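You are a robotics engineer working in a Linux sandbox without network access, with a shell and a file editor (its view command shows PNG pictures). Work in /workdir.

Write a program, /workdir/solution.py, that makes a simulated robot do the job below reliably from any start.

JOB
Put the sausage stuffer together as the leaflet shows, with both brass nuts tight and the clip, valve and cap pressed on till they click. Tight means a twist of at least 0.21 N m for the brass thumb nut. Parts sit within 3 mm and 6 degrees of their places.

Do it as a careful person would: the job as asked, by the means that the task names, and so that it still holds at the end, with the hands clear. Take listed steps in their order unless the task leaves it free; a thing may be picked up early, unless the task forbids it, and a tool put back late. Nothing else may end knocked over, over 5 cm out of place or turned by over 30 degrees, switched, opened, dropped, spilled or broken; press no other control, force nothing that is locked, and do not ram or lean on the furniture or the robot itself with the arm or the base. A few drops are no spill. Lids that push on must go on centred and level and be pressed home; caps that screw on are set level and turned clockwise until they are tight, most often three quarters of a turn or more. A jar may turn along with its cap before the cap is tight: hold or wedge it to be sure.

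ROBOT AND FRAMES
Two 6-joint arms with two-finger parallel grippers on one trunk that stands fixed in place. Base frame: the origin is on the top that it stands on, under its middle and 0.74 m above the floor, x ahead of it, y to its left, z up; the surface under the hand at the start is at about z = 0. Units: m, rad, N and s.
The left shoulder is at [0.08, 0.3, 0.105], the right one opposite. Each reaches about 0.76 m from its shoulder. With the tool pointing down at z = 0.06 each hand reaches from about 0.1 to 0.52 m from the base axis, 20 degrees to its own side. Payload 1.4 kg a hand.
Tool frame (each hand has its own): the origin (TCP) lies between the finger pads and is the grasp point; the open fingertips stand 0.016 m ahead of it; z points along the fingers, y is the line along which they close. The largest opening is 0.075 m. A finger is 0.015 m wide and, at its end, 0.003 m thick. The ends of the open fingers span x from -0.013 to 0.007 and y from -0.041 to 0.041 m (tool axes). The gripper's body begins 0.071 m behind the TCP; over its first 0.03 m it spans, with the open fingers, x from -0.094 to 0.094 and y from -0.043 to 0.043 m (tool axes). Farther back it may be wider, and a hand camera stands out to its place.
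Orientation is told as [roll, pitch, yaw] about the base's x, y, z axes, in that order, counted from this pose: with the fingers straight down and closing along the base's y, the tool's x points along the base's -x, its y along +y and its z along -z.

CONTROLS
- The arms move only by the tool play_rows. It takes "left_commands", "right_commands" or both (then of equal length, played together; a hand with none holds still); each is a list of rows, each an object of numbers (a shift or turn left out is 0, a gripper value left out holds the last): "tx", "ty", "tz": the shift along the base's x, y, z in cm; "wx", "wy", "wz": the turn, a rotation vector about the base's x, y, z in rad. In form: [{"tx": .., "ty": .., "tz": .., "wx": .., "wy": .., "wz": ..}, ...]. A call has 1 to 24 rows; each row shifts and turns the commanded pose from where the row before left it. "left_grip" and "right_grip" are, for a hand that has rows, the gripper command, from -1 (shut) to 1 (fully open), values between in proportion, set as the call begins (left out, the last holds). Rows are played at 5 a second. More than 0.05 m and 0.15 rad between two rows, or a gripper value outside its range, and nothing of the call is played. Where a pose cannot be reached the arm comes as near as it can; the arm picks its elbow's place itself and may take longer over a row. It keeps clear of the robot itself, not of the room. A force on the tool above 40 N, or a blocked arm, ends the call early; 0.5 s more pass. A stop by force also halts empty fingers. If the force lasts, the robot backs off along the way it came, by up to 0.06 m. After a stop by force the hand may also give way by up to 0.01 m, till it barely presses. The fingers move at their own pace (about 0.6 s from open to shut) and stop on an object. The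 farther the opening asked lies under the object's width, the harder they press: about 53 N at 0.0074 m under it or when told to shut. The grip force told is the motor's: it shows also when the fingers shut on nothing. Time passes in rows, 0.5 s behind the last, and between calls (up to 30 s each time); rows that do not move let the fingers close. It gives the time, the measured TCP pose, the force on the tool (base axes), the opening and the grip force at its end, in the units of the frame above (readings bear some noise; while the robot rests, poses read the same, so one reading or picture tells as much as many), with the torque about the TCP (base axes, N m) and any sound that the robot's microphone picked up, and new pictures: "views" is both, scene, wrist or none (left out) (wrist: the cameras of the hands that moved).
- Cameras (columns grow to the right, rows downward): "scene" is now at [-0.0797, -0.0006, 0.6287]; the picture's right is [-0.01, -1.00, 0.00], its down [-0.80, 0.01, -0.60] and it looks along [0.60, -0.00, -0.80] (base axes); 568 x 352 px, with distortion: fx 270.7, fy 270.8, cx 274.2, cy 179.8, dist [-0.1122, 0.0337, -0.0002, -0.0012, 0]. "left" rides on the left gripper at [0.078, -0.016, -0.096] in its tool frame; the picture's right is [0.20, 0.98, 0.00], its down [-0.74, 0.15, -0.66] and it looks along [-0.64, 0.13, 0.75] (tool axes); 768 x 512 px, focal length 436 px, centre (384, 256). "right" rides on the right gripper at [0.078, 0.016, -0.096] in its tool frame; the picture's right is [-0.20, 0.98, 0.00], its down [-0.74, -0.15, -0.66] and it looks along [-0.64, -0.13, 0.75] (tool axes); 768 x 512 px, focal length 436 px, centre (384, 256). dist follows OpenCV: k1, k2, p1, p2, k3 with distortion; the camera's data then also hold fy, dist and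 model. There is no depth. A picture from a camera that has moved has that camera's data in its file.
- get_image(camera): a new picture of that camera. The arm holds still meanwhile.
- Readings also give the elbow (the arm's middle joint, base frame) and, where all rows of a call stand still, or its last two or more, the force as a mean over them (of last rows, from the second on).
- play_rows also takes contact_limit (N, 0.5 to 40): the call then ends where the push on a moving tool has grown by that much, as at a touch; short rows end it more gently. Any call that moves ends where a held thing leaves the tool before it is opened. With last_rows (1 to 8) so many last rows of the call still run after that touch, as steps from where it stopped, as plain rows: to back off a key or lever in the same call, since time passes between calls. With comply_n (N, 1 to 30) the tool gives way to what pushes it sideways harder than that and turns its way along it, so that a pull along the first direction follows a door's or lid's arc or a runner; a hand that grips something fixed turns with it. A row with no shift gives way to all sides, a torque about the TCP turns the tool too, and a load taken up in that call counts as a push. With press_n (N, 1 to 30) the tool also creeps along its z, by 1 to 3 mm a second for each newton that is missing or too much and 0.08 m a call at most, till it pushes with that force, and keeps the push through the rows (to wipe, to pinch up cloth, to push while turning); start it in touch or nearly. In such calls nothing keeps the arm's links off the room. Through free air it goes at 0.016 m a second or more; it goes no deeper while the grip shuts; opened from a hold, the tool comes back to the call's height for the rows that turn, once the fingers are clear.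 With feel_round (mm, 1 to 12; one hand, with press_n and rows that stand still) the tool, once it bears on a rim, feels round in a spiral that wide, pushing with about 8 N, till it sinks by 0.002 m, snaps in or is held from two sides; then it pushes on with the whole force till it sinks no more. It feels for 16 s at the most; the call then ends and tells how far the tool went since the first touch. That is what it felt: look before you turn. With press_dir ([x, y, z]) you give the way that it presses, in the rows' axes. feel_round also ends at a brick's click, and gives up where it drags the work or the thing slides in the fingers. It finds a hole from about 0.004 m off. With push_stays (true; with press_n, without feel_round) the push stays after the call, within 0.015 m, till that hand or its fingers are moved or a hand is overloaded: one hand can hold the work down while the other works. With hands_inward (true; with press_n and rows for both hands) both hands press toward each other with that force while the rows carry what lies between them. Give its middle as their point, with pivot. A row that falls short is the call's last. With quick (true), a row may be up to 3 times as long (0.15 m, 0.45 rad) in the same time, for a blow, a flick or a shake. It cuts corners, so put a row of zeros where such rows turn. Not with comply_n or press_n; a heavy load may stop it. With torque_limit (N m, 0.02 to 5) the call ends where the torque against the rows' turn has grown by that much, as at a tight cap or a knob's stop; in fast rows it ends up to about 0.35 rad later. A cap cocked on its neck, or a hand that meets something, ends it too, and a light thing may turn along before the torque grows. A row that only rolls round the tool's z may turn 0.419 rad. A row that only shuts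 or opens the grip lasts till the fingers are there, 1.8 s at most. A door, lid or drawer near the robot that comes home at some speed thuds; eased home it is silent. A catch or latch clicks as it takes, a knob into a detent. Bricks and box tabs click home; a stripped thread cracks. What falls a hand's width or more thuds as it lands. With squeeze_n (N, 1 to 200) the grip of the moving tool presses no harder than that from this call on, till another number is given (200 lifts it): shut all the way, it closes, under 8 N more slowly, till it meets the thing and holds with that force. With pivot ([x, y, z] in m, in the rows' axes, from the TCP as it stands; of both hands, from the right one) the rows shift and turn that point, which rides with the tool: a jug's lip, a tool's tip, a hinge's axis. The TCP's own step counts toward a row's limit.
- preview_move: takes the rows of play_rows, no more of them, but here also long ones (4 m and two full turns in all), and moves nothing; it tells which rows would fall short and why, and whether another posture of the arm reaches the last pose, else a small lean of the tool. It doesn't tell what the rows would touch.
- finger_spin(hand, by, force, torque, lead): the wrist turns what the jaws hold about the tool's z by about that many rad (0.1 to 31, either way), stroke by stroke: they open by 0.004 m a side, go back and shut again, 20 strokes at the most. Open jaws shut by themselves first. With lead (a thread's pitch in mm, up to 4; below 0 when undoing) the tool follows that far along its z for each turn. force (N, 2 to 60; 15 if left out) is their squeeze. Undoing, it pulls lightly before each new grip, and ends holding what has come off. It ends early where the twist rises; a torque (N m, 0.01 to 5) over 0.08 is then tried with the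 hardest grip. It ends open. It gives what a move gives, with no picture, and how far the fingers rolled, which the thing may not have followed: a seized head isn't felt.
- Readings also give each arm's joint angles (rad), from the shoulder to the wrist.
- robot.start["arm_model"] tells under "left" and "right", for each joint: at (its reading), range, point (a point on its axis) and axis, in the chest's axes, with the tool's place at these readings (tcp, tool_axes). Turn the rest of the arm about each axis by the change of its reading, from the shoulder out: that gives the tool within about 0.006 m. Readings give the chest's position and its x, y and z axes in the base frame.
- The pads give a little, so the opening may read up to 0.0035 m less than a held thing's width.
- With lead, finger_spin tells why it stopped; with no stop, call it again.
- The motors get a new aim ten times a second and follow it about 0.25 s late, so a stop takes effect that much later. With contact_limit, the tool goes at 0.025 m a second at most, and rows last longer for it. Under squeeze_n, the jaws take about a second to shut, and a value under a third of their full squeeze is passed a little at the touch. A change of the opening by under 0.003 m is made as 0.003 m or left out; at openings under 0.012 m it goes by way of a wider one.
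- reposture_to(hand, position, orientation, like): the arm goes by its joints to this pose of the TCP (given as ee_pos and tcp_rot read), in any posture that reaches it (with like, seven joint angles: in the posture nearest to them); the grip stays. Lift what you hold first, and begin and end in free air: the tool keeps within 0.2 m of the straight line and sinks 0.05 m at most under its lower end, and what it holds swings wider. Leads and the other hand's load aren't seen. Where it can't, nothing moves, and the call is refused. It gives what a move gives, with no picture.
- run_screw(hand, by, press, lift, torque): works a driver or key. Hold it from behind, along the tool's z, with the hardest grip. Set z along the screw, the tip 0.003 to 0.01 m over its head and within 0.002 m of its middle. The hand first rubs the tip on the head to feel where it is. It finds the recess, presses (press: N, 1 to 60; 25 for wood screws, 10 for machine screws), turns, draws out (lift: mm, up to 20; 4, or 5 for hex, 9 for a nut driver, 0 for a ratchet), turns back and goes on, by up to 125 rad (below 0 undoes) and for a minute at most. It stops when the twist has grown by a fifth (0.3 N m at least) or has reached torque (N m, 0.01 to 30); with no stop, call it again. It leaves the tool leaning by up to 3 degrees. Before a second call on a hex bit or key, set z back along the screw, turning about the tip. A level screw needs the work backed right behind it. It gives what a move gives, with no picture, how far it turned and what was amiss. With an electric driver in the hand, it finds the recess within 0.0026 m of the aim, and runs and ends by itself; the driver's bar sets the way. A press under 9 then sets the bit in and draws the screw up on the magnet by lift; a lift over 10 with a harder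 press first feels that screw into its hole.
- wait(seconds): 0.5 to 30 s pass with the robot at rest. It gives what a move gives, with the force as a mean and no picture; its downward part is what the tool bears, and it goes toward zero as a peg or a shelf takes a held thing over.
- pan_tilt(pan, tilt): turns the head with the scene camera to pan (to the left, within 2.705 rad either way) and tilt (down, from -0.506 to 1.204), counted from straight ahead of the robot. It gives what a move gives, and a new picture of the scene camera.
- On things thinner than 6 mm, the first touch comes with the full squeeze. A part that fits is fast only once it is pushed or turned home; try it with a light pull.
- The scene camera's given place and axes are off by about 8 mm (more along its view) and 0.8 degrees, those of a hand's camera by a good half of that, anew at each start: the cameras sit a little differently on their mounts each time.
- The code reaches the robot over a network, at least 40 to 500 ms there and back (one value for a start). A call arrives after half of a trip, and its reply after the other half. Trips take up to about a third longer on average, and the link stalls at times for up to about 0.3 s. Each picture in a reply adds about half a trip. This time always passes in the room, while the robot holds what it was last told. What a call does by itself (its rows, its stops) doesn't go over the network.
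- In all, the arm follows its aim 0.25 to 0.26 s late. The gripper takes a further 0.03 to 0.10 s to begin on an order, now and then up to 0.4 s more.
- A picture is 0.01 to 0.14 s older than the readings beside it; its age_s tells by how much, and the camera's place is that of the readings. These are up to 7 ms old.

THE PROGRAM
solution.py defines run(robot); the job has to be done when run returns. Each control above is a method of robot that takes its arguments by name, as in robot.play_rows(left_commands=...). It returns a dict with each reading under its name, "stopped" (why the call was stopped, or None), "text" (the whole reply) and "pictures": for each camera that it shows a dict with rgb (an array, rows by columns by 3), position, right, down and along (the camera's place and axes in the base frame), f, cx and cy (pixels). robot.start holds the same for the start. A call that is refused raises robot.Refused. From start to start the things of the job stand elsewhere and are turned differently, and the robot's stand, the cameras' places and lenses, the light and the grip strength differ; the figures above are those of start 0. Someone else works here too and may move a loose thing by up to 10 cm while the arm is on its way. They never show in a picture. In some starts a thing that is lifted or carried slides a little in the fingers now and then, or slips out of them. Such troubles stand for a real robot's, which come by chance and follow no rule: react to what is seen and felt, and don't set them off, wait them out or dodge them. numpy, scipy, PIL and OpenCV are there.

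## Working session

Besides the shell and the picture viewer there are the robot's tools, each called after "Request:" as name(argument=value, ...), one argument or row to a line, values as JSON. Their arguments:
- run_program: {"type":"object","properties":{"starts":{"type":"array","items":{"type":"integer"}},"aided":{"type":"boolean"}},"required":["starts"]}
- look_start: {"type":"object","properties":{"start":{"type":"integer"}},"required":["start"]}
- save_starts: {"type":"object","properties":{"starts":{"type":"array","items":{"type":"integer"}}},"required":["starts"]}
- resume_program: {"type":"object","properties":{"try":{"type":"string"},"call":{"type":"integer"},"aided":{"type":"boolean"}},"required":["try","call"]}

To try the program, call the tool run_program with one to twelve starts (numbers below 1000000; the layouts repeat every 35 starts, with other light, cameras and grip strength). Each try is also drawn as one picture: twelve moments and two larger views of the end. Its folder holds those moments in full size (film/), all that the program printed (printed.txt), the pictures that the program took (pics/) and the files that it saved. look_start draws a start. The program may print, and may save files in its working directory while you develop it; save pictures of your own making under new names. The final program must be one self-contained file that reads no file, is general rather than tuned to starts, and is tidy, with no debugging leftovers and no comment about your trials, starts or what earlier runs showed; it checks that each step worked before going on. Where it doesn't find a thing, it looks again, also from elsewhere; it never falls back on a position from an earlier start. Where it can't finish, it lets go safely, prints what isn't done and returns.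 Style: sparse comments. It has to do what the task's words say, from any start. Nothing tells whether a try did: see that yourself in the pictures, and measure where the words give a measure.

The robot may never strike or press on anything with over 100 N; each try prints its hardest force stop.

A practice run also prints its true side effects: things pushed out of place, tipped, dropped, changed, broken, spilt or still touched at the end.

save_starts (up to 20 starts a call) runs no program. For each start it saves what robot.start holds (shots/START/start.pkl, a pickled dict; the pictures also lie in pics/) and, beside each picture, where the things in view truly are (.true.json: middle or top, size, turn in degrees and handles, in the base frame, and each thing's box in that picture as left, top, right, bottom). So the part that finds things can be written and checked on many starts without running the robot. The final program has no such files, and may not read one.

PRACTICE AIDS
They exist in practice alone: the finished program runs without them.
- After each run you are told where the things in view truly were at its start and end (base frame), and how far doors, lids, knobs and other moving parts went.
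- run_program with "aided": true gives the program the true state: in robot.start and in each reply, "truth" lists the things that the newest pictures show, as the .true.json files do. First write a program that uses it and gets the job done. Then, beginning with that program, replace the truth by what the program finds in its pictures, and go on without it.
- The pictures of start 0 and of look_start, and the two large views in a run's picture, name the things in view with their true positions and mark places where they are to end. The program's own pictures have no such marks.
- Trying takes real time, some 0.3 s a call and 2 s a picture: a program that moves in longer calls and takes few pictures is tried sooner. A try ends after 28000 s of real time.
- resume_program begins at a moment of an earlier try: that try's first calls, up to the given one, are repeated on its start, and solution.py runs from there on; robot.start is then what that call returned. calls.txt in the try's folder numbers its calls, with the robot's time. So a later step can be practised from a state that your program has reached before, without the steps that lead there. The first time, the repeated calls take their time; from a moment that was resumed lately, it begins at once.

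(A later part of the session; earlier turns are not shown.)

```bash
cd /workdir; cat src/j_plan.py
```

```text
# ---------------------------------------------------------------- planning paths, views and grasps

CRUISING_GAP, LEAST_GAP = 0.014, 0.0012
APPROACH, NEAR = 0.075, 0.028
NARROW, RELEASE = 0.007, 0.003
STOPOVER, DEAD_END = 2.5, 25
PAD_CORNERS = np.array([(-9, -14), (7, 15.5)])
HAND_CORNERS = np.array([(-0.008, 0.016, 1), (0.007, 0.016, 1), (-0.096, -0.048, 1), (-0.098, -0.067, 1),
                         (0.092, -0.086, 1)])

Hold = collections.namedtuple('Hold', 'arm tool site turn')
Move = collections.namedtuple('Move', 'body hold stopover')
Grip = collections.namedtuple('Grip', 'poses widths costs')


def backed(T, distance):
    return T @ pose(-distance * EZ)


def detours(arm, ends, count, rng):
    """Joint angles scattered about the straight way between two postures, mostly above it."""
    between = ends[0] + np.clip(rng.uniform(-0.4, 1.4, (count, 1)), 0, 1) * (ends[1] - ends[0])
    scale = rng.uniform(0.05, 1, (count, 1))
    moved = shifted(forward(arm.side, between), scale * rng.normal((0, 0, 0.1), (0.11, 0.11, 0.06), (count, 3)))
    bent = between + scale * (rng.normal(0, 0.2, (count, 6)) / JOINT_WEIGHT ** 0.6 + (0, -0.3, -0.15, 0, 0, 0))
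    return np.r_[inverse(arm.side, moved), bent]


def plan_path(world, arm, goal):
    """Tool poses along straight joint moves that keep clear of everything; a lazy roadmap finds the corners."""
    load, ends = arm.load, np.array([arm.angles, inverse(arm.side, goal)])
    within_limits(ends[1])

    def margins(tools):
        return np.c_[world.clearance(arm, tools, arm.width, load), world.altitude(tools, arm.width, load)]

    def between(a, b, step):
        return forward(arm.side, np.linspace(a, b, int(abs((b - a) * JOINT_WEIGHT).max() / step) + 2)[1:])

    def free(tools):
        leeway = end_margins - 1.5 * MM + 0.2 * norm(tools[:, None, :3, 3] - end_poses[:, :3, 3])[..., None]
        good = (margins(tools) >= np.minimum(leeway.min(1), (CRUISING_GAP, world.floor))).all(1)
        if arm.held and arm.held.kind == 'barrel':
            good &= (tools @ arm.held.local)[:, 2, 2] > np.cos(28 * DEG)
        return good

    end_poses, rng = forward(arm.side, ends), np.random.default_rng(0)
    end_margins, nodes, checked = margins(end_poses), ends, {}
    exits = [exit for d in (0.025, 0.05, 0.09, 0.14) for exit in (shifted(end_poses, d * EZ), backed(end_poses, d))]
    for count in (0, 20, 60, 150, 300):
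        extra = detours(arm, ends, count, rng) if count else inverse(arm.side, np.concatenate(exits))
        extra = extra[arm.calibration.room(extra) > 0.04]
        for batch in np.array_split(extra, len(extra) // 50 + 1):
            nodes = np.r_[nodes, batch[free(forward(arm.side, batch))]] if len(batch) else nodes
        lengths = norm((nodes[:, None] - nodes) * JOINT_WEIGHT) + 0.05
        for (i, j), passable in checked.items():
            lengths[i, j] = lengths[j, i] = lengths[i, j] * passable
        for _ in range(40 + count):
            before = csgraph.dijkstra(lengths ** (1.5 if count > 20 else 1), indices=1, return_predecessors=True)[1]
            route = [0]
            while before[route[-1]] >= 0:
                route.append(before[route[-1]])
            if len(route) == 1:
                break
            for i, j in zip(route, route[1:]):
                if (i, j) not in checked:
                    checked[i, j] = free(between(nodes[i], nodes[j], 0.02)).all()
                if not checked[i, j]:
                    lengths[i, j] = lengths[j, i] = 0
                    break
            else:
                legs = [between(nodes[i], nodes[j], 0.035 if arm.held else 0.05) for i, j in zip(route, route[1:])]
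                return [T for leg in legs for T in (*leg, leg[-1])][:-1]
    raise Trouble('there is no free path')


def reach_cost(arm, tools, lenience=0):
    """A cost for being near a joint's limit at any of the poses along the last but two axis."""
    room = arm.calibration.room(inverse(arm.side, tools)).min(-1)
    return np.where(room > 0.045 - 0.035 * lenience, np.maximum(1 - room / 0.25, 0) ** 2 * 2.5, np.inf)


def gap_cost(gap, lenience=0):
    return np.where(gap > LEAST_GAP - 2 * MM * lenience, np.maximum(1 - gap / (6 * MM), 0) ** 2 * 4, np.inf)


def clutter_cost(world, tools, opening):
    return np.clip(-np.minimum(*(world.altitude(backed(tools, d), opening) for d in (0, 0.03))) / 0.003, 0, 8)


def mishap_cost(world, tools):
    """A cost for tool poses like those at which something went wrong before."""
    cost = np.zeros(len(tools))
    for T in world.mishaps:
        apart = norm(tools[:, :3, 3] - T[:3, 3]) / 0.03, norm((tools[:, :3, :3] - T[:3, :3]).reshape(-1, 9)) / 0.6
        cost += 2 * np.exp(-apart[0] ** 2 - apart[1] ** 2)
    return cost


def plan_view(world, arm, marks, distance, unlike=(), subject=None, others=None, berth=0.04):
    """A tool pose whose camera shows the marks, from a direction unlike the given ones."""
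    middle = marks.mean(0)
    heading = np.arctan2(*(middle - shoulder(arm.side))[1::-1])
    grid = np.array(list(itertools.product(
        np.arange(-100, 101, 25), np.arange(-20, 81, 16), (-35, 0, 35), (-0.35, 0, 0.35), (1, 1.25, 1.5))))
    R = rz(heading) @ rx(grid[:, 2] * DEG) @ ry(-grid[:, 1] * DEG) @ rz(grid[:, 0] * DEG) @ TOOL_DOWN
    rays = unit(np.c_[grid[:, 3], np.full(len(grid), -0.27), np.ones(len(grid))]) @ arm.camera.local[:3, :3].T
    sights = np.einsum('nij,nj->ni', R, rays)
    tools = pose(middle - sights * distance * grid[:, 4:] - R @ arm.camera.local[:3, 3], R)
    cost = reach_cost(arm, tools[:, None]) + 0.3 * norm((inverse(arm.side, tools) - arm.angles) * JOINT_WEIGHT)
    cost += 1.5 * (grid[:, 4] - 1) + abs(grid[:, 3]) + 2 * (sights[:, 2] + 0.72) ** 2
    for direction in unlike:
        cost += 2.5 * (sights @ unit(direction)) ** 2
    order = np.argsort(cost)[:np.isfinite(cost).sum()]
    best, best_cost = None, np.inf
    for batch in np.split(order, range(60, len(order), 60)):
        if not len(batch) or cost[batch[0]] > best_cost:
            break
        batch = batch[world.altitude(tools[batch], arm.width) > world.floor + 0.01]
        for k in batch[world.clearance(arm, tools[batch], arm.width, others=others, berth=berth) > 0.018]:
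            if cost[k] < best_cost:
                camera = tools[k] @ arm.camera.local
                blockers = world.blockers(camera, subject)
                blockers[world.arms.index(arm)] = hand_mesh(arm.gap_mm), inv(arm.camera.local)
                p = apply(inv(camera), marks)
                lost = hidden(p, blockers, 4 * MM) | (abs(p[:, :2]) > p[:, 2:] * (0.82, 0.54)).any(1)
                if lost.mean() < 0.8 and cost[k] + 5 * lost.mean() < best_cost:
                    best, best_cost = tools[k], cost[k] + 5 * lost.mean()
    return best


class Grasps:
    """All the tool poses, in a part's frame, that pinch it at one of its proper sites, or else its rough ones."""

    def __init__(self, shape, rough):
        poses, details, sites = [], [], []
        leans, offsets = np.arange(-170, 181, 10), list(itertools.product((-5, -1, 3), (5, 9, 12, 14.5, 17)))
        if rough:
            offsets = list(itertools.product((-5, -1, 3), (9, 12)))
        elif shape.mesh.radius < 0.013:
            offsets = list(itertools.product(np.arange(-7, 6, 1.5), np.arange(9, 18, 1.5)))
        for site, flip, lean in itertools.product(shape.rough_sites if rough else shape.sites,
                                                  (1, -1)[:1 + (len(shape.alike) == 1)],
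                                                  leans[abs(leans) <= shape.lean]):
            y = flip * np.asarray(site.axis)
            along = unit(np.cross(y, EZ if abs(y[2]) < 0.99 else EX))
            up = np.cross(along, y)
            z = rot(y * lean * DEG) @ -up
            x = np.cross(y, z)
            face = np.array([u * site.half_length * along + v * site.half_height * up
                             for u in np.linspace(-1, 1, 9) for v in np.linspace(-1, 1, 9)]) @ np.c_[x, z]
            for offset in offsets:
                depth = np.minimum(face + offset - PAD_CORNERS[0], PAD_CORNERS[1] - face - offset).min(1)
                touch = face[depth > 1.5]
                if len(touch) and np.ptp(touch, axis=0).max() > 3:
                    weak = np.maximum(1 - norm(np.ptp(touch, axis=0)) / 14, 0) + np.maximum(1 - depth.max() / 6, 0)
                    cost = site.cost + 2 * weak ** 2 + (0 if rough else min(abs(lean) / 50, 1.7) ** 2)
                    cost += 0.02 * norm(np.subtract(offset, (-1, 6)))
                    poses.append(pose((site.centre - np.c_[x, z] @ offset) * MM, np.c_[x, y, z]))
                    details.append((site.width * MM, cost))
                    sites.append(site)
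        poses, details = np.array(poses), np.array(details)
        keep = np.ones(len(poses), bool)
        for width, distance in itertools.product(set(details[:, 0]), (0, 0.012, 0.03)):
            for k in np.array_split(np.flatnonzero(keep & (details[:, 0] == width)), len(poses) // 200 + 1):
                balls = placed_balls(backed(poses[k], distance), hand_balls(round(self.opening(width) / MM)))
                keep[k] = (shape.distance(balls[..., :3]) - balls[..., 3]).min(1) > 2 * MM
        self.poses, self.widths, self.costs = poses[keep], *details[keep].T
        self.sites = list(itertools.compress(sites, keep))

    @staticmethod
    def opening(width):
        return min(width + 0.014, FULL_OPENING)


@functools.lru_cache()
def grasps_of(shape, rough):
    return Grasps(shape, rough)


class Holds:
    """What it costs to take or leave a part at some poses with each grasp; collisions are checked on demand."""

    def __init__(self, world, arm, body, grasps, parts, rise, picking, ignore=()):
        self.world, self.arm, self.grasps, self.rise, self.picking = world, arm, grasps, rise, picking
        self.lenience = arm.held is body
        self.backs, self.ignore = (0.012, 0.035, APPROACH) if picking else (0.012, 0.04), (body, *ignore)
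        upward = np.einsum('pi,hij->phj', parts[:, 2, :3], grasps.poses[:, :3]) + parts[:, None, 2, 3:] * (0, 0, 0, 1)
        lowest = (upward[..., [0, 2, 3]] @ HAND_CORNERS.T).min(-1) - abs(upward[..., 1]) * (grasps.widths / 2 + 0.008)
        rows, columns = np.nonzero((upward[..., 2] < -0.15) & (lowest > LEAST_GAP - 3 * MM * self.lenience))
        tools, cost = parts[rows] @ grasps.poses[columns], np.full(lowest.shape, np.inf, np.float16)
        stations = np.stack([tools, shifted(tools, rise), backed(tools, self.backs[-1])], 1)
        cost[rows, columns] = (reach_cost(arm, stations, self.lenience) + 0.5 * (1 + upward[rows, columns, 2])
                               + mishap_cost(world, tools))
        self.usable = np.union1d(np.flatnonzero(np.isfinite(cost).any(1)), [0])
        self.parts, self.cost, self.least = parts[self.usable], cost[self.usable], cost.min(0)
        self.checked = np.zeros(self.cost.shape, bool)

    def gaps(self, tools, width, opening):
        stations = [(backed(tools, d), opening) for d in (0, *self.backs)]
        stations += [(shifted(tools, t * self.rise), width) for t in (0.5, 1)]
        gap, parked = np.full(len(tools), FAR), [forward(-self.arm.side, PARKED)]
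        credit, taper = (self.world.daring, 12) if self.picking else (0.7 * MM + self.world.daring / 2, 30)
        for poses, jaws in stations:
            left = gap > -2 * MM * self.lenience
            if left.any():
                gap[left] = np.minimum(gap[left], credit + self.world.clearance(
                    self.arm, poses[left], jaws, ignore=self.ignore, others=parked, taper=taper))
        return gap

    def confirm(self, rows, columns):
        fresh, widths = ~self.checked[rows, columns], self.grasps.widths[columns]
        for width in set(widths[fresh]):
            k = fresh & (widths == width)
            tools = self.parts[rows[k]] @ self.grasps.poses[columns[k]]
            if self.picking:
                cost = gap_cost(self.gaps(tools, width, Grasps.opening(width)))
                tight = cost > 1.5
                cost[tight] = np.minimum(cost[tight], 1.5 + gap_cost(self.gaps(tools[tight], width, width + NARROW)))
            else:
                cost = 1.6 * gap_cost(self.gaps(tools, width, width + RELEASE), self.lenience)
            self.cost[rows[k], columns[k]] += cost + clutter_cost(self.world, tools, width)
        self.checked[rows, columns] = True
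        self.least[columns] = self.cost[:, columns].min(0)


def cheapest(*ends):
    """The grasp that costs least at all ends together: its cost, its index and the pose to use at the first end."""
    while True:
        total = ends[0].grasps.costs + sum(end.least for end in ends)
        order = np.argsort(total)[:min(24, np.isfinite(total).sum())]
        if not len(order):
            return np.inf, None, None
        rows = [end.cost[:, order].argmin(0) for end in ends]
        if all(end.checked[r[0], order[0]] for end, r in zip(ends, rows)):
            return total[order[0]], order[0], ends[0].usable[rows[0][0]]
        for end, r in zip(ends, rows):
            end.confirm(r, order)


def free_spots(world, body):
    """Places on the table that leave room round a part, the roomiest and handiest first."""
    across = world.midline + np.arange(-0.42, 0.43, 0.02)
    spots = np.array(list(itertools.product(np.arange(0.14, 0.53, 0.02), across, [0.01])))
    room = np.min([norm(spots[:, :2] - shoulder(side)[:2]) - 0.11 for side in (1, -1)], 0)
    room = np.minimum(room, ground_value(ndimage.distance_transform_edt(world.relief == 0) * GROUND_CELL, spots) - 0.02)
    for other in world.bodies:
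        if other.known and other is not body:
            room = np.minimum(room, cKDTree(apply(other.T, other.shape.cloud)[:, :2]).query(spots[:, :2])[0])
    offsets = body.shape.cloud - body.shape.mesh.centre
    spare, chosen = room - max(norm(offsets @ rest[:2, :3].T).max() for rest in body.shape.rests), []
    for k in np.argsort(0.1 * abs(spots[:, 0] - 0.3) + 0.02 * abs(spots[:, 1]) - np.minimum(spare, 0.05)):
        if spare[k] > 0.015 and all(norm(spots[k] - c) > 0.075 for c in chosen):
            chosen.append(spots[k])
    return np.array(chosen[:12]).reshape(-1, 3) * (1, 1, 0)


def resting_poses(shape, spots, rests, step=30):
    poses = []
    for rest in rests:
        centred = shifted(rest, apply(rest, shape.mesh.centre) * (-1, -1, 0))
        turns = rz(np.arange(0, 1 if shape.round and abs(rest[2, 2]) > 0.9 else 360, step) * DEG)
        poses += [pose(spot, R) @ centred for spot in spots for R in turns]
    return np.array(poses).reshape(-1, 4, 4)


def best_leg(body, *stations):
    """The cost of the best way to carry a part through some sets of poses, and the hold for it."""
    cost, grasp, row, start = min(((*cheapest(*ends), ends[0]) for ends in zip(*stations)), key=lambda leg: leg[0])
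    if grasp is None:
        return np.inf, None
    turn = body.shape.alike[row % len(body.shape.alike)]
    return cost, Hold(start.arm, turn @ start.grasps.poses[grasp], start.grasps.sites[grasp], turn)


def all_alike(body, poses):
    return (poses.reshape(-1, 1, 4, 4) @ body.shape.alike).reshape(-1, 4, 4)


def holds_at(world, body, T, rise, picking, rough=False, ignore=()):
    grasps = grasps_of(body.shape, rough)
    return [Holds(world, arm, body, grasps, all_alike(body, T), rise, picking, ignore) for arm in world.arms]


def ways_to_leave(body, T):
    """The poses in which a part may be let go to end at a resting pose; a round one settles on its side by itself."""
    if not body.shape.round or abs(T[2, 2]) > 0.9:
        return T[None]
    angles = dict(nut=(0, -10, 10), rod=(0, -15, 15, -30, 30)).get(body.kind, (0, -25, 25))
    poses = [turned(T, angle * DEG * np.cross(T[:3, 2], EZ), apply(T, body.shape.mesh.centre)) for angle in angles]
    return np.array([shifted(P, (1 * MM - apply(P, body.shape.mesh.vertices)[:, 2].min()) * EZ) for P in poses])


def plan_stopover(world, body, picks, seats=None, rival=(np.inf, None), rough=False):
    """The cheapest move to a free place on the table, counting the way on to the seats, unless a rival is cheaper."""
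    shape, journeys = body.shape, []
    if STOPOVER + best_leg(body, picks)[0] + (min(best_leg(body, seats)[0], DEAD_END) if seats else 0) >= rival[0]:
        return rival
    for T in resting_poses(shape, free_spots(world, body), shape.rests if shape.round else shape.rests[:1]):
        ways, there = ways_to_leave(body, T), holds_at(world, body, T, 0.03 * EZ, True)
        leaving = holds_at(world, body, ways, 0.03 * EZ, False, rough) if len(ways) > 1 or rough else there
        journeys.append((ways, (picks, leaving), (there, seats or there)))

    def hope(journey):
        first, second = (min((a.grasps.costs + a.least + b.least).min() for a, b in zip(*leg)) for leg in journey[1:])
        return STOPOVER + first + min(second, DEAD_END)

    (limit, move), hopes = rival, np.array([hope(journey) for journey in journeys])
    for _ in range(25):
        if not len(hopes) or hopes.min() >= limit:
            break
        k = hopes.argmin()
        ways, first, second = journeys[k]
        cost, hold = best_leg(body, *first)
        cost += STOPOVER + min(best_leg(body, *second)[0], DEAD_END)
        if cost < limit:
            limit, move = cost, Move(body, hold, ways)
        hopes = np.array([hope(journey) if old < limit else old for old, journey in zip(hopes, journeys)])
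        hopes[k] = np.inf
    return limit, move


def picks_of(world, body, **options):
    return holds_at(world, body, body.T, lift_for(world, body), True, **options)


def plan_clearing(world, body):
    """A move that takes away a neighbour which keeps the fingers from a part."""
    loose = [other for other in world.known if other.shape.sites and not other.fitted and other is not body]
    loose.sort(key=lambda other: norm(other.middle - body.middle) - other.shape.mesh.radius)
    groups = [group for count in (1, 2) for group in itertools.combinations(loose[:4], count)]
    for group in sorted(groups, key=lambda group: world['rod'] in group):
        for other in group if best_leg(body, picks_of(world, body, ignore=group))[1] else ():
            move = plan_stopover(world, other, picks_of(world, other))[1]
            if move:
                return move
    return None


def plan_move(world, body, seat, rise):
    """The next move toward seating a part: straight there, by way of the table, or clearing away a neighbour."""
    picks, seats = picks_of(world, body), holds_at(world, body, seat, rise, False)
    cost, hold = best_leg(body, picks, seats)
    cost, move = plan_stopover(world, body, picks, seats, (cost, hold and Move(body, hold, None)))
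    clearing = None if best_leg(body, picks)[1] else plan_clearing(world, body)
    if body.shape.rough_sites and not clearing:
        move = plan_stopover(world, body, picks_of(world, body, rough=True), seats, (cost, move), rough=True)[1]
    return clearing or move


def plan_nudge(world, body, seat):
    """The move that takes a part which is part way in by a short way to its seat, if there is one."""
    hold = best_leg(body, holds_at(world, body, body.T, 0 * EZ, True), holds_at(world, body, seat, 0 * EZ, False))[1]
    return hold and Move(body, hold, None)


def lift_for(world, body):
    """How far a part has to go straight up to come free of where it is."""
    heights = np.arange(0.02, 0.11, 0.005)
    gaps = np.full(len(heights), FAR)
    cloud = apply(body.T, body.shape.cloud) + heights[:, None, None] * EZ
    for other in world.bodies:
        if other.known and other is not body and other.kind != 'leaflet':
            gaps = np.minimum(gaps, other.shape.distance(apply(inv(other.T), cloud)).min(1))
    return (heights[np.argmax(gaps > 6 * MM)] + 0.008) * EZ
```

```bash
cd /workdir; cat src/n_job.py; cat dev/offline.py dev/feas.py
```

```text
# ---------------------------------------------------------------- the job

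ATTEMPTS = 20


def overlook(world, data=None, leniency=0):
    """Checks with the head's camera what has been moved, and looks for the big things."""
    picture = Picture(data or world.call('get_image', camera='scene')['pictures']['scene'])
    world.head.balance(picture)
    for body in world.known:
        if world.vacated(picture, world.head, body):
            world.lose(body)
    scan(world, picture, world.head, leniency)


def look_about(world, arm, *focus, leniency=0):
    found = world.look(arm, *focus)
    for body in set(focus) - found:
        world.lose(body)
    scan(world, world.latest, arm.camera, leniency, found)


def visit(world, marks, distance, **wishes):
    """Shows some marks to the camera of the nearer arm, or else of the other one; gives that arm."""
    def effort(arm):
        return norm(marks.mean(0) - shoulder(arm.side)) + 0.1 * (norm(arm.angles - PARKED) < 0.2)

    for arm in sorted(world.arms, key=effort):
        park(world, world.other(arm))
        if go_and_see(world, arm, marks, distance, **wishes):
            return arm
    return None


def likeliest_spot(world):
    """Where on the table, of all that has not been seen well, a missing part most likely lies."""
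    frame, leaflet = world['frame'], world['leaflet']
    x, y = GROUND[..., 0], GROUND[..., 1] - world.midline
    likely = np.exp(-((x - 0.37) / 0.3) ** 4 - (y / 0.45) ** 4) * (x > 0.07) * (world.relief < TALL_HEIGHT)
    for side in (1, -1):
        likely[norm((GROUND - shoulder(side))[..., :2]) < 0.07] = 0
    for body, middle, size in ((frame, (0, -0.045), (0.09, 0.105)), (leaflet, (0, 0.15), (0.18, 0.15))):
        if body.known:
            likely[(abs(apply(inv(body.T), GROUND)[..., :2] - middle) < size).all(-1)] *= 0.03
    interest = ndimage.gaussian_filter(world.unseen * likely, 5) * (likely > 0.04)
    for body in world.bodies:
        bumps = [weight * np.exp(-(norm(GROUND - spot) / 0.06) ** 2) for spot, weight in body.glimpses
                 if not body.known and not any(other.covers(spot) for other in world.known)]
        interest += np.max([0 * likely, *bumps], 0) * np.sqrt(likely)
    for spot, _ in world.searched:
        interest *= 1 - 0.7 * np.exp(-(norm(GROUND - spot) / 0.09) ** 2)
    return GROUND.reshape(-1, 3)[interest.argmax()]


def search(world, leniency):
    dropped = any(body.step.tried and not body.known for body in world.parts[1:])
    at_work = dropped and world['frame'].known and len(world.searched) % 4 == 0
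    spot = apply(world['frame'].T, 0.1 * EZ) if at_work else likeliest_spot(world)
    before = [sight for place, sight in world.searched if norm(place - spot) < 0.1]
    arm = visit(world, spot + 0.06 * ALL_ROUND[::3, 0], 0.3, unlike=before[-2:])
    note('search', spot, arm and arm.name)
    if arm:
        look_about(world, arm, leniency=leniency)
    world.searched.append((spot, spot - arm.camera.T[:3, 3] if arm else -EZ))


def inspect(world, body, leniency=0):
    """Looks at a body from another side, to make plain where and how it lies."""
    body.inspections += 1
    arm = visit(world, marks_of(body), max(0.16 + body.shape.mesh.radius, world.floor + 0.1),
                unlike=body.sights[-4:], subject=body)
    note('inspect', body.kind, arm and arm.name)
    if arm:
        look_about(world, arm, body, leniency=leniency)


def explore(world, wanted, views):
    """Looks about until the wanted bodies have been found and all finds have been confirmed."""
    for count in range(views):
        doubtful = [body for body in world.known if body.doubtful and body.inspections < 3]
        missing, leniency = not all(body.known for body in wanted), np.clip(count / 10 - 1.5, 0, 1)
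        if missing and (not doubtful or count < 8 or count % 3 == 0):
            search(world, leniency)
        elif doubtful:
            inspect(world, min(doubtful, key=lambda body: min(norm(body.middle - a.T[:3, 3]) for a in world.arms)),
                    leniency)
        else:
            break


def anchor(world, arm):
    """Shows the frame to an arm's camera, which tells how far the arm is from its readings."""
    frame, tried = world['frame'], []
    park(world, world.other(arm))
    while frame.known and len(tried) < 4 and go_and_see(world, arm, marks_of(frame), 0.33, unlike=tried, subject=frame):
        tried.append(frame.middle - arm.camera.T[:3, 3])
        if world.measure(world.picture(arm), arm.camera, frame, False):
            look_about(world, arm)
            return


def first_look(world, pictures):
    for arm in world.arms:
        world.find_mount(arm, pictures[arm.name])
    overlook(world, pictures['scene'])


def survey(world):
    """Finds the frame, ties both arms to it and looks for the parts."""
    for arm in world.arms:
        park(world, arm)
    overlook(world)
    explore(world, [world['frame']], 0 if world['frame'].known else 12)
    for arm in world.arms:
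        anchor(world, arm)
    explore(world, world.parts, 45)
    return True


def cramped(world, arm):
    hand = arm.T[None], arm.width, arm.load
    return world.clearance(arm, *hand)[0] < 0.01 or world.altitude(*hand)[0] < 0.02


def set_aside(world, arm):
    """Puts the held part on the table, as gently as the hold on it allows."""
    body = arm.held
    if body.step.engaged:
        withdraw(arm, body.step)
    if cramped(world, arm):
        arm.retreat(shifted(arm.T, lift_for(world, body)), 0.005, **GENTLY)
    flat = resting_poses(body.shape, free_spots(world, body), body.shape.rests)
    flat = flat if body.kind in HOLDERS else np.r_[flat, [body.origin]]
    tilted = np.array([way for T in flat for way in ways_to_leave(body, T)])
    put_down(world, arm, flat, tilted, shifted(tilted, 0.015 * EZ), shifted(tilted, 0.04 * EZ))


def clear_hands(world):
    """Leaves both hands empty and off the work, whatever went wrong."""
    for arm in world.arms:
        body, step = arm.held, arm.held and arm.held.step
        if slipped_out(world, arm):
            world.lose(body)
            arm.held, body.dropped = None, True
        elif body and (step.clicked or step.captive):
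            let_go(world, arm, step.parent)
        elif body:
            set_aside(world, arm)
        if cramped(world, arm):
            arm.retreat(backed(arm.T, 0.03), **GENTLY)


def insert(world, arm, step):
    """Seats the held part; a round one is tried from other sides before it is given up."""
    for again in (True, True, False):
        try:
            return Insertion(world, arm, step).run()
        except Trouble:
            note('TROUBLE in hand', __import__('sys').exc_info()[1])
            if not (again and step.body.shape.round and arm.held) or arm.empty or step.engaged:
                raise


def carry_out(world, step, move, nudge):
    arm = move.hold.arm
    if nudge:
        grasp(world, move.body, move.hold, 0 * EZ)
        step.nudges += 1
    else:
        pick(world, move.body, move.hold)
    if move.stopover is None:
        return insert(world, arm, step) and step.body.kind != 'nut'
    put_down(world, arm, move.stopover)
    step.stopovers += 1
    if step.stopovers > 2:
        world.dare()
    return False


def advance(world, step):
    """Makes one move toward a step; gives whether the step is done."""
    if step.clicked:
        step.lock()
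        return True
    overlook(world)
    explore(world, world.parts, 6)
    explore(world, (step.parent, step.body), 30)
    for body in (step.parent, step.body):
        if not body.known:
            raise Trouble(f'the {body.kind} is nowhere to be seen')
    if step.body.kind == 'nut' and step.engaged:
        return Screwing(world, step).run()
    if step.tried and step.seated() and not step.clicks:
        step.body.put(step.body.guess(), 0, step.parent)
        return True
    nudge = plan_nudge(world, step.body, step.seat) if step.engaged else None
    move = nudge or plan_move(world, step.body, step.seat, step.rise)
    if move is None:
        if world.daring > 2 * MM:
            world.lose(step.body)
        world.dare()
        raise Trouble(f'there is no way to take the {step.name}')
    note('move', move.body.kind, move.hold.arm.name, move.stopover is not None, 'rough' * move.hold.site.rough)
    tool = move.body.T @ move.hold.tool
    try:
        return carry_out(world, step, move, nudge)
    except Trouble:
        world.mishaps.append(tool)
        raise


def persist(world, task, *subject):
    """Goes on with a task, from empty hands and through setbacks, until it says that it is done."""
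    setback = None
    for _ in range(ATTEMPTS):
        try:
            clear_hands(world)
            if task(world, *subject):
                return
        except (Trouble, np.linalg.LinAlgError) as trouble:
            note('TROUBLE', trouble)
            setback = trouble
            if isinstance(trouble, Missing):
                world.lose(trouble.body)
            for body in (step.body for step in subject):
                body.sights, body.inspections = body.sights[-1:], 0
    raise Trouble(setback or 'the part would not stay on its seat')


def do_step(world, step):
    world.step, world.daring, step.body.fitted = step, 0, False
    persist(world, advance, step)
    step.body.fitted = True


def sight_again(world, step):
    """Finds how far a seated part was moved by the work that followed."""
    body, focus, tried, found = step.body, [step.body, *world.riders(step.body)], [], set()
    body.fitted, step.nudges = False, 0
    body.loosen(body.upright_spread((0.2, 0.2, 0.7), (0.4, 0.4, 8)))
    while len(tried) < 3 and not set(focus) <= found:
        arm = visit(world, marks_of(focus[-1]), 0.18, unlike=tried, subject=focus[-1])
        if arm is None:
            break
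        found |= world.look(arm, *focus)
        tried.append(focus[-1].middle - arm.camera.T[:3, 3])
    note('again', step.name, step.error())
    if len(tried) == 3 and body not in found:
        world.lose(body)
    return True


def redo_step(world, step):
    persist(world, sight_again, step)
    do_step(world, step)


def stand_back(world):
    for arm in world.arms:
        park(world, arm)
    return True


def assemble(world, steps):
    first_look(world, world.robot.start['pictures'])
    persist(world, survey)
    for step in steps:
        do_step(world, step)
        if step.body.kind == 'valve':
            redo_step(world, step.parent.step)
        if step.body.kind == 'barrel' and step.body.dropped:
            redo_step(world, world['pan'].step)


def run(robot):
    world = World(robot)
    steps = leaflet_steps(world)
    try:
        assemble(world, steps)
    except Trouble as trouble:
        print(f'Not done, as {trouble}:', ', '.join(step.name for step in steps if not step.body.fitted))
    try:
        persist(world, stand_back)
    except Trouble as trouble:
        print(f'The hands could not be cleared, as {trouble}')
exec(open('/workdir/dev/lib.py').read())
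import tab
class Fake:
    class Refused(Exception): pass
    def __init__(s,st): s.start=pickle.load(open(f'/workdir/shots/{st}/start.pkl','rb'))
ALL=json.load(open('/workdir/dev/layouts.json')) if os.path.exists('/workdir/dev/layouts.json') else {}
def setup(st):
    w=World(Fake(st)); things=ALL.get(str(st)) or tab.T[st]
    for t in things:
        if t['name'] not in TN: continue
        n,Ws=truth_poses(t); b=[b for b in w.bodies if b.kind==n and not b.known]
        if b: b[0].set_down(Ws[st%len(Ws)],1,1)
    if not w['leaflet'].known: w['leaflet'].set_down(pose((.56,w['frame'].T[1,3],0),rz(-np.pi/2)),1,1)
    for a in w.arms: a.calibration.moved_to(np.array([-.5,-.35,1.2,1.2,1.57,0]))
    return w
exec(open('/workdir/dev/offline.py').read())
for st in map(int,sys.argv[1:]):
    if st==28: continue
    w=setup(st); out=[]; t0=time.time()
    for s in leaflet_steps(w):
        w.daring=0; b=s.body; txt=s.name.split()[-1][:4]; t1=time.time()
        if not b.known: txt+='?'
        else:
          for hop in range(4):
            m=plan_move(w,b,s.seat,s.rise)
            while m is None and w.daring<0.0029:
                w.dare(); txt+='!'; m=plan_move(w,b,s.seat,s.rise)
            if m is None: txt+=':FAIL'; break
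            txt+=':'+('' if m.body is b else m.body.kind+'-')+m.hold.arm.name[0].upper()+'%d'%(np.degrees(np.arccos(-m.hold.tool[2,2]))+.5)
            if m.stopover is None:
                g=w.clearance(m.hold.arm,(all_alike(b,s.seat)@inv(m.hold.turn)@m.hold.turn@m.hold.tool),m.hold.site.width*MM+RELEASE,ignore=[b],others=[forward(-m.hold.arm.side,PARKED)],taper=30).max()/MM
                txt+='(%.1f)'%g if g<2 else ''
                break
            m.body.set_down(m.stopover[0],1,1); txt+='>'
        if time.time()-t1>8: txt+='(%ds)'%(time.time()-t1)
        out.append(txt); b.put(Guess(s.seat),spread(1,1),s.parent); b.known=b.fitted=True
    print(st,' '.join(out),'%.0fs'%(time.time()-t0),flush=True)
```

```bash
cd /workdir; cat src/m_handle.py
```

```text
# ---------------------------------------------------------------- handling parts

GENTLY = dict(contact_limit=12)
THIN_WALL, FINGERTIPS = 5 * MM, np.arange(0, 16, 2)[:, None] * MM * EZ


def travel(world, arm, goal, then=(), **options):
    """Takes a hand to a pose, provided that the robot will let it go on from there as planned."""
    for _ in range(4):
        path = plan_path(world, arm, goal)
        if arm.allowed(path) and (not len(then) or arm.allowed(path[::-1][::len(path) // 16 + 1][::-1] + list(then))):
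            stopped = arm.cruise(path, **options)
            world.other(arm).crowded.clear()
            if stopped:
                arm.crowded.append(arm.angles)
                raise Trouble(f'the {arm.name} arm was stopped on its way: {stopped}')
            return
        if world.clearance(arm, np.array([goal, *then]), arm.width, ignore=world.bodies).min() < -5 * MM:
            break
    world.mishaps.append(then[0] if len(then) else goal)
    raise Trouble(f'the {arm.name} arm would meet the robot')


def park(world, arm):
    if norm(arm.angles - PARKED) > 0.2:
        travel(world, arm, forward(arm.side, PARKED))


def marks_of(body):
    points = body.shape.cloud
    return apply(body.T, points[np.linspace(0, len(points) - 1, 16).astype(int)])


def go_and_see(world, arm, marks, distance, **wishes):
    """Brings an arm's camera to where it shows the marks; False if there is no such place."""
    for _ in range(3):
        view = plan_view(world, arm, marks, distance, **wishes)
        if view is None:
            break
        try:
            travel(world, arm, view)
            return True
        except Trouble:
            note('no view', __import__('sys').exc_info()[1])
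            arm.crowded.append(inverse(arm.side, view))
    return False


def line_up(world, body, hold, centre):
    """Takes in that the pads have centred a part and turned its faces flat against them."""
    arm, site, across = hold.arm, hold.site, body.local[1, :3]
    rows, misses, widths = [np.r_[across, np.cross(centre, across)]], [-apply(body.local, centre)[1]], [0.3 * MM]
    for direction, half in ((np.cross(site.axis, EZ), site.half_length), (EZ, site.half_height)):
        if half > 2 and body.kind != 'horn' and not site.rough:
            direction = hold.turn[:3, :3] @ direction
            rows.append(np.r_[0, 0, 0, np.cross(direction, across)])
            misses.append(-direction @ across)
            widths.append(1.2 * DEG)
    rows = np.array(rows) / np.array(widths)[:, None]
    world.belief.absorb(arm.calibration.guess().inverse() @ body.guess(), rows.T @ rows,
                        rows.T @ np.divide(misses, widths))


def take_hold(world, body, hold):
    """Makes a part ride with the hand that has closed on it."""
    arm, centre = hold.arm, apply(hold.turn, np.multiply(hold.site.centre, MM))
    body.origin, body.rivals = body.T if body.parent is None else body.origin, []
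    body.put(body.guess(), 0, arm.calibration)
    lever = adjoint(pose(centre, inv(body.local)[:3, :3]))
    body.loosen(lever @ (spread(2, 15) if hold.site.rough else spread((0.5, 2, 0.5), (3, 1.5, 3))) @ lever.T)
    line_up(world, body, hold, centre)
    arm.held, arm.grasped, arm.held_width = body, centre, arm.width
    arm.changed_load()


def slipped_out(world, arm):
    """Whether the held part is gone. Fingers on a thin wall may read as shut, so there the camera decides."""
    body = arm.held
    if not (body and arm.empty):
        return False
    if arm.held_width > THIN_WALL:
        return True
    body.loosen(arm.sliding(1, 2))
    if body not in world.look(arm, body):
        return True
    return body.shape.distance(apply(inv(body.local), FINGERTIPS)).min() > 2.5 * MM


def check_held(world, arm, shift=1.0, turn=2.5):
    """Looks at the part in a hand, allowing for it having slid between the pads."""
    if slipped_out(world, arm):
        raise Trouble(f'the {arm.held.kind} has slipped out')
    arm.held.loosen(arm.sliding(shift, turn))
    world.look(arm, arm.held)


def approach_gap(world, arm, tool, opening):
    way = np.array([backed(tool, d) for d in (0, 0.006, 0.012, 0.02, 0.035)])
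    return world.clearance(arm, way, opening).min() + world.daring


def best_opening(world, arm, tool, width):
    """The opening that leaves most room on both sides of the fingers."""
    openings = np.minimum(width + np.array([NARROW, 0.01, 0.014, 0.02, 0.028]), FULL_OPENING)
    return max(openings, key=lambda jaws: min(approach_gap(world, arm, tool, jaws), 7 * MM) - 0.02 * jaws)


def reach_round(world, body, hold, onward):
    """Puts the open fingers round a part, correcting the aim from ever closer looks."""
    arm, planned = hold.arm, body.T @ hold.tool
    park(world, world.other(arm))
    opening = best_opening(world, arm, planned, hold.site.width * MM)
    doors = np.array([backed(planned, distance) for distance in (APPROACH, 0.055, 0.04)])
    door = doors[np.minimum(arm.calibration.room(inverse(arm.side, doors)), 0).argmax()]
    travel(world, arm, door, [planned, shifted(planned, onward)], **arm.jaws(opening))
    for distance in (NEAR, 0.012):
        body.loosen(body.upright_spread((0.7, 0.7, 0.1), (0.1, 0.1, 1)))
        if body not in world.look(arm, body):
            raise Missing(body)
        if distance == NEAR and body.parent is None:
            Finder(world, world.latest, arm.camera).review(body)
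        goal = body.T @ hold.tool
        note('pick', body.kind, twist_between(planned, goal), 'opening', opening / MM)
        if (norm(goal[:3, 3] - planned[:3, 3]) > 10 * MM or norm(twist_between(planned, goal)[3:]) > 15 * DEG
                or approach_gap(world, arm, goal, opening) < 0.3 * MM or reach_cost(arm, goal[None], 1) == np.inf):
            raise Trouble(f'the {body.kind} lies otherwise than planned for')
        arm.settle(backed(goal, distance), within=distance / 8, tries=2, **({} if distance == NEAR else GENTLY))
    arm.glide(goal, 0.004, **GENTLY)
    arm.settle(goal, within=1.3 * MM, tries=2, **GENTLY)
    note('at grasp', arm.miss(goal, np.zeros(3)) @ goal[:3, :3] / MM)
    if norm(arm.miss(goal, np.zeros(3))) > 3 * MM:
        world.mishaps.append(goal)
        raise Trouble(f'the fingers did not get round the {body.kind}')
    return opening


def grasp(world, body, hold, onward):
    arm, opening = hold.arm, reach_round(world, body, hold, onward)
    arm.grip(0)
    note('width', arm.width / MM, hold.site.width)
    least = 5 if hold.site.rough else max(hold.site.width - 4.5, 1)
    if not least < arm.width / MM < hold.site.width + 2.5:
        arm.grip(opening)
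        raise Trouble(f'the fingers did not close on the {body.kind}')
    take_hold(world, body, hold)


def pick(world, body, hold):
    arm, lift = hold.arm, lift_for(world, body)
    grasp(world, body, hold, lift)
    stopped = arm.glide(shifted(arm.T, lift), 0.006)
    if stopped:
        raise Trouble(f'the {body.kind} did not come up: {stopped}')
    check_held(world, arm, 0.5, 2)


def best_place(world, arm, rise, *choices):
    """The best pose to put the held part at, from the first of some sets of poses that has any."""
    grip = Grip(inv(arm.held.local)[None], np.array([arm.width]), np.zeros(1))
    for places in (all_alike(arm.held, places) for places in choices):
        row = cheapest(Holds(world, arm, arm.held, grip, places, rise, False))[2]
        if row is not None:
            return places[row]
    raise Trouble(f'the {arm.held.kind} cannot be put there as it is held')


def let_go(world, arm, parent=None):
    """Opens a hand as far as there is room and draws it back."""
    body = arm.held
    body.put(body.guess(), body.upright_spread(0.6, 1.2), parent)
    arm.held = None
    way = np.array([backed(arm.T, d) for d in (0, 0.012, 0.04)])
    openings = np.minimum(arm.width + np.array([0.016, 0.011, 0.007, 0.0045]), FULL_OPENING)
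    roomy = [jaws for jaws in openings if world.clearance(arm, way, jaws, ignore=(body,)).min() > 1.5 * MM]
    arm.grip(roomy[0] if roomy else openings[-1])
    arm.changed_load()
    arm.retreat(way[2], 0.004)


def put_down(world, arm, *choices):
    """Stands the held part on the best of some free places."""
    park(world, world.other(arm))
    body, T = arm.held, best_place(world, arm, 0.03 * EZ, *choices)
    world.mishaps.append(T @ inv(body.local))
    travel(world, arm, shifted(T, 0.03 * EZ) @ inv(body.local))
    check_held(world, arm)
    arm.settle(shifted(T, 0.008 * EZ) @ inv(body.local), within=2 * MM, tries=2, **GENTLY)
    for _ in range(3):
        arm.glide(shifted(T, -0.001 * EZ) @ inv(body.local), 0.003, contact_limit=8)
        note('put down', (body.T - T)[:3, 3] / MM)
        if (abs(body.middle - apply(T, body.shape.mesh.centre)) < (0.01, 0.01, 0.003)).all():
            break
        check_held(world, arm, 2, 4)
    else:
        if body.middle[2] - apply(T, body.shape.mesh.centre)[2] > 0.008:
            raise Trouble(f'something is in the way of the {body.kind}')
    world.mishaps.pop()
    let_go(world, arm)
    rest_on_table(world, body)
    if body not in world.look(arm, body):
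        raise Missing(body)


def rest_on_table(world, body):
    """Takes in that a part has settled on the table in the nearest of its resting poses."""
    up = body.T[2, :3]
    ways = [rest @ turn for rest in body.shape.rests for turn in body.shape.alike]
    rest = max(ways, key=lambda T: T[2, :3] @ up)
    if body.shape.round and abs(rest[2, 2]) < 0.9:
        rest = rest @ pose(R=rz(swing(up * (1, 1, 0), rest[2, :3])[2]))
    fall = swing(body.T[:3, :3] @ rest[2, :3], EZ)
    level, board = turned(body.T, fall, body.middle), world['board']
    on_board = board.known and (abs(apply(inv(board.T), body.middle)) < board.shape.corners.max(0))[:2].all()
    level[2, 3] = rest[2, 3] + 0.01 * (on_board and level[2, 3] - rest[2, 3] > 0.006)
    body.loosen(body.upright_spread((1.5, 1.5, 1), 3) * (1 + norm(fall) / (12 * DEG)) ** 2)
    world.belief.tie(body.guess(), level, body.upright_spread((300, 300, 0.3), (0.4, 0.4, 300)))


def watch(world, arm, step, way):
    """Brings the other hand's camera to where it shows a seat from the side, clear of a hand's way."""
    observer, mouth = world.other(arm), apply(step.seat, step.nose) + step.entry * step.out
    marks = np.r_[marks_of(step.body)[::2], mouth + 0.012 * ALL_ROUND[::3, 0]]
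    for berth in (0.045, 0.08):
        if not go_and_see(world, observer, marks, 0.22, unlike=[mouth - arm.camera.T[:3, 3]], subject=step.body,
                          others=[arm.T, *way], berth=berth):
            break
        if arm.allowed(way):
            return True
        arm.crowded.clear()
    park(world, observer)
    return False


def withdraw(arm, step):
    arm.retreat(shifted(arm.T, max(step.entry + 0.01 - step.height, 0) * step.out), 0.003, contact_limit=15)


class Insertion:
    """Guides a held part onto its seat, watched by both hands' cameras."""

    def __init__(self, world, arm, step):
        self.world, self.arm, self.step, self.body = world, arm, step, step.body
        self.turn = step.turn if step.engaged else inv(step.seat) @ best_place(world, arm, step.rise, step.seat)
        self.watched = False

    def goal(self, height, aside=0):
        return shifted(self.step.seat @ self.turn, height * self.step.out + aside) @ inv(self.body.local)

    @property
    def nose(self):
        return apply(self.body.local @ inv(self.turn), self.step.nose)

    @property
    def home(self):
        if self.step.clicks:
            return self.step.clicked or self.step.seated()
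        return self.step.in_line and self.step.height < (12 if self.body.kind == 'nut' else 5) * MM

    def look(self):
        if slipped_out(self.world, self.arm):
            raise Trouble(f'the {self.body.kind} has slipped out')
        cameras = (self.arm, self.world.other(self.arm))[:1 + self.watched]
        focus = self.body, self.step.parent, *self.world.riders(self.body)
        seen = [self.body in self.world.look(arm, *focus) for arm in cameras]
        note('look', self.step.name, self.step.error())
        return any(seen)

    def unsettle(self):
        for base in self.world.known:
            if self.step.parent.rides_on(base):
                base.loosen(base.upright_spread((0.2, 0.2, 0.03), (0.05, 0.05, 3 if base.kind == 'piston' else 0.3)))

    def touched(self):
        """Looks again, allowing for the arm, the part and the work having given way."""
        self.arm.calibration.bend()
        self.body.loosen(self.arm.sliding(0.3, 1))
        self.unsettle()
        self.look()

    def check_hold(self):
        world, arm, tools = self.world, self.arm, np.array([self.goal(0), self.goal(max(self.step.height, 0))])
        gap = world.clearance(arm, tools, arm.width, others=[forward(-arm.side, PARKED)], taper=30).min()
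        if gap < -2.5 * MM or arm.calibration.room(inverse(arm.side, tools)).min() < -0.05:
            raise Trouble(f'the {self.body.kind} has moved too far in the fingers')

    def hover(self):
        """Brings the part well above its seat, as it may have slid on the way, and the other camera beside it."""
        world, arm, step = self.world, self.arm, self.step
        way = [self.goal(0), backed(self.goal(0), 0.04)]
        if not step.engaged:
            tops = np.array([self.goal(step.entry + height) for height in (0.03, 0.02, 0.012)])
            park(world, world.other(arm))
            roomy = (reach_cost(arm, tops[:, None]) < 1) & (world.clearance(arm, tops, arm.width) > 5 * MM)
            travel(world, arm, tops[np.argmax(roomy | (False, False, True))], way)
        check_held(world, arm)
        self.watched = watch(world, arm, step, way)
        self.look()

    def coax(self, strokes, centre=0):
        """Rubs the nose in a widening spiral over what it has met, till it sinks."""
        arm, step, effort = self.arm, self.step, 3
        sunk = min(step.height, step.entry) - 0.6 * step.dip - 1.5 * MM
        for k in range(strokes):
            goal = self.goal(step.height, centre + 0.17 * MM * k * rot(0.8 * k * step.out) @ step.seat[:3, 0])
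            miss = arm.miss(goal, self.nose)
            pull = effort * miss / max(norm(miss), 1 * MM)
            stopped = arm.lean(arm.calibration.reading_for(goal) + arm.bias, pull - step.bearing * step.out, self.nose)
            note('   rub', k, miss @ step.seat[:3, :3] / MM, effort, step.error(), arm.force @ step.seat[:3, :3])
            if stopped or step.clicked or step.height < sunk:
                break
            effort = np.clip(effort + np.clip(1.5 * arm.miss(goal, self.nose) @ unit(miss) / MM - 0.5, -2, 1.5), 0, 9)
        arm.relax()
        self.touched()
        note('coaxed', k, step.error())

    def enter(self):
        """Lines the part up and lowers it a little way in, feeling for the opening if it misses."""
        arm, step = self.arm, self.step
        for attempt in range(3):
            arm.settle(self.goal(step.entry + 0.007, step.aside), self.nose, 2 * MM, 2, **GENTLY)
            if not self.look():
                self.body.loosen(arm.sliding(4, 8))
                if not self.look():
                    raise Trouble(f'the {self.body.kind} does not show in the hand')
            self.check_hold()
            arm.glide(self.goal(step.entry + 0.003, step.aside), 0.002, **GENTLY)
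            self.look()
            arm.glide(self.goal(step.entry - step.dip - 2 * MM, step.aside / 3), 0.0015, contact_limit=7)
            self.touched()
            note('probe', 'in by', (step.entry - step.height) / MM)
            if not (step.engaged or step.clicked):
                self.coax(22 if attempt else 12)
            if self.body.kind == 'valve' and step.in_line and step.height < step.entry - 0.3 * MM:
                self.press()
            if step.engaged or step.clicked:
                return
        raise Trouble(f'the {self.body.kind} does not go in')

    def slide(self):
        """Pushes the part lightly toward its seat, coaxing it past what stops it on the way."""
        arm, step, stalls = self.arm, self.step, 0
        while not step.clicked:
            before = step.height
            arm.glide(self.goal(-1.5 * MM), 0.003, contact_limit=10)
            self.touched()
            note('slid', step.height / MM)
            if self.body.kind == 'nut' or (step.height < 6 * MM if step.push else step.seated()):
                break
            if step.height > before - 2 * MM:
                stalls += 1
                if stalls > (3 if step.height > 8 * MM and self.body.kind != 'horn' else 1) or not step.engaged:
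                    break
                self.check_hold()
                self.coax(20, -arm.miss(self.goal(step.height), self.nose) * (stalls == 2))

    def press(self):
        """Pushes harder and harder, up to the step's force or a click."""
        arm, step, base = self.arm, self.step, self.arm.aim
        if step.clicked or not step.push:
            return
        for force in np.arange(6, 1.4 * step.push, 5):
            stopped = arm.lean(base, -force * step.out, self.nose)
            note('pressed', force, arm.force, step.error())
            if stopped or step.clicked or arm.force @ step.out > step.push:
                break
        arm.relax()
        self.touched()

    def wring(self):
        """Turns a part that has not followed the hand past its place, and eases it out a little if that is in vain."""
        step = self.step
        goal = turned(self.goal(5 * MM * (step.nudges > 5)), -step.error()[5] * step.out, step.seat[:3, 3])
        self.arm.glide(goal, 0.002, contact_limit=15)
        self.touched()

    def drive(self):
        """Takes the part as far in as it goes; one that stays stuck in spite of a new grip is started afresh."""
        step = self.step
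        if step.engaged:
            if self.body.kind == 'piston' and step.nudges > 1:
                self.wring()
            self.slide()
            self.press()
            if self.home:
                return
            withdraw(self.arm, step)
        self.enter()
        self.slide()
        self.press()
        if not (self.home or step.captive):
            raise Trouble(f'the {self.body.kind} jams')

    def run(self):
        """Gives whether the part is seen, or was heard, to be on its seat once the hand has let go."""
        world, step = self.world, self.step
        self.hover()
        step.tried = True
        try:
            self.drive()
        except Trouble:
            world.mishaps.append(self.goal(0))
            if not (step.clicked or step.captive):
                withdraw(self.arm, step)
            raise
        let_go(world, self.arm, step.parent)
        self.body.loosen(self.body.upright_spread((0.5, 0.5, 2), 1))
        if step.clicked:
            step.lock()
        self.unsettle()
        if not self.look() and not step.clicked:
            raise Missing(self.body)
        return step.clicked if step.clicks else step.seated()


class Screwing:
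    """Turns a nut down its post in strokes about the upright, with the hand leaning as it has to."""

    TURNS = rz(-np.arange(48) * 7.5 * DEG)
    OPENING, SQUEEZE, DRAG, TIGHT = 0.038, 18, 0.17, 0.33

    def __init__(self, world, step):
        self.world, self.step, self.nut = world, step, step.body
        self.arm, self.tools = self.longest_stroke()
        note('stroke', self.arm.name, len(self.tools), self.tools[0, 2, 2])

    def on_axis(self, height):
        return shifted(self.step.seat, height * self.step.out)

    def longest_stroke(self):
        """The arm and the tool poses, in the seat's frame, of the best clockwise stroke."""
        world, grasps, options = self.world, grasps_of(self.nut.shape, False), []
        lowest = placed_balls(grasps.poses, hand_balls(30))[..., 2].min(1)
        usable = (lowest > 3 * MM) & (grasps.costs < 1.6) & (grasps.poses[:, 2, 2] < -0.3)
        for arm, k in itertools.product(world.arms, np.flatnonzero(usable)):
            tools = pose(R=self.TURNS) @ grasps.poses[k]
            placed, parked = self.on_axis(0) @ tools, [forward(-arm.side, PARKED)]
            room = arm.calibration.room(inverse(arm.side, np.stack([placed, shifted(placed, 0.012 * EZ)]))).min(0)
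            good = (room > 0.1 - 20 * world.daring) & (mishap_cost(world, placed) < 1.5 + 1000 * world.daring)
            if good.any():
                good[good] = world.clearance(arm, placed[good], self.OPENING, ignore=[self.nut], others=parked,
                                             taper=30) > 2 * MM - world.daring / 2
            runs = ndimage.label(np.tile(good, 2))[0]
            run = np.flatnonzero(runs == np.bincount(runs, good.tolist() * 2).argmax())[:24] % len(tools)
            if runs.any() and len(run) > 3:
                awkward = min(reach_cost(arm, backed(placed[run, None], APPROACH)).min(), 6)
                options.append((len(run) - 2.5 * grasps.costs[k] - awkward, arm, tools[run]))
        if not options:
            world.dare()
            raise Trouble('there is no room to turn the nut')
        return max(options, key=lambda option: option[0])[1:]

    def progress(self, tools):
        return np.argmin([norm(twist_between(self.arm.T, T)[3:]) for T in tools])

    def swing_to(self, index):
        """Takes the open fingers round the nut to a pose of the stroke."""
        arm, tools = self.arm, self.on_axis(max(self.step.height, 0)) @ self.tools
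        way = np.linspace(self.progress(tools), index, abs(self.progress(tools) - index) + 1).astype(int)
        if arm.follow(shifted(tools[way], 1 * MM * EZ), wait=2, rest=1, **arm.jaws(self.OPENING)):
            raise Trouble('the hand was stopped on its way round the nut')
        if norm(arm.miss(tools[index], np.zeros(3))) > 2.5 * MM:
            arm.settle(tools[index], within=2 * MM, tries=2)

    def take(self, squeeze):
        """Grips the nut at the start of a stroke and gives the stroke's poses."""
        self.swing_to(0)
        self.arm.grip(0, squeeze)
        if abs(self.arm.width - 0.0275) > 3 * MM:
            raise Trouble('the fingers did not close on the nut')
        return self.on_axis(max(self.step.height, 0) - 0.5 * MM) @ self.tools

    def twist(self, tools):
        """Turns through some poses and gives the twist that is left standing; None if the turn was cut short."""
        stopped = self.arm.follow(tools, free=False, rest=3)
        note('turned', self.progress(self.on_axis(0) @ self.tools), 'torque', self.arm.torque, 'force', self.arm.force, 'width', self.arm.width / MM)
        return None if stopped else self.arm.torque @ self.step.out

    def measure(self):
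        self.nut.loosen(spread((0.1, 0.1, 1), 0.1))
        self.arm.calibration.bend()
        self.world.look(self.arm, self.nut, self.step.parent)
        note('look', self.step.error(), [t['centre'] + [t['yaw']] for t in DEV['reply'].get('truth', []) if 'nut' in t['name']])

    def run_down(self):
        """Turns with a light grip, which slips when the nut has landed."""
        for count in range(int(12 * len(self.TURNS) / len(self.tools))):
            twist = self.twist(self.take(self.SQUEEZE))
            dragging = twist is None or twist > self.DRAG
            if dragging or count % 2:
                self.measure()
            if self.step.height < (3 if dragging else 1) * MM:
                return
        raise Trouble('the nut does not run down its thread')

    def tighten(self):
        """Turns with the full grip, bit by bit, and lets go while the twist stands."""
        for _ in range(int(3 * len(self.TURNS) / len(self.tools))):
            tools, firm = self.take(200), 0
            for k in range(1, len(tools), 3):
                twist = self.twist(tools[k:k + 3])
                if twist is None:
                    break
                firm = firm + 1 if twist > self.TIGHT else 0
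                if firm == 2:
                    self.arm.grip(self.OPENING)
                    return
        raise Trouble('the nut does not get tight')

    def run(self):
        world, arm, step = self.world, self.arm, self.step
        door = arm.calibration.room(inverse(arm.side, backed(step.seat @ self.tools, APPROACH))).argmax()
        self.nut.put(step.parent.guess() @ shifted(step.local, step.height * EZ), spread(0.5, 0.5), step.parent)
        reach_round(world, self.nut, Hold(arm, self.tools[door], self.nut.shape.sites[0], np.eye(4)), 0 * EZ)
        try:
            self.run_down()
            self.tighten()
        finally:
            self.swing_to(door)
            arm.retreat(backed(arm.T, 0.04))
        self.measure()
        return step.seated()
```

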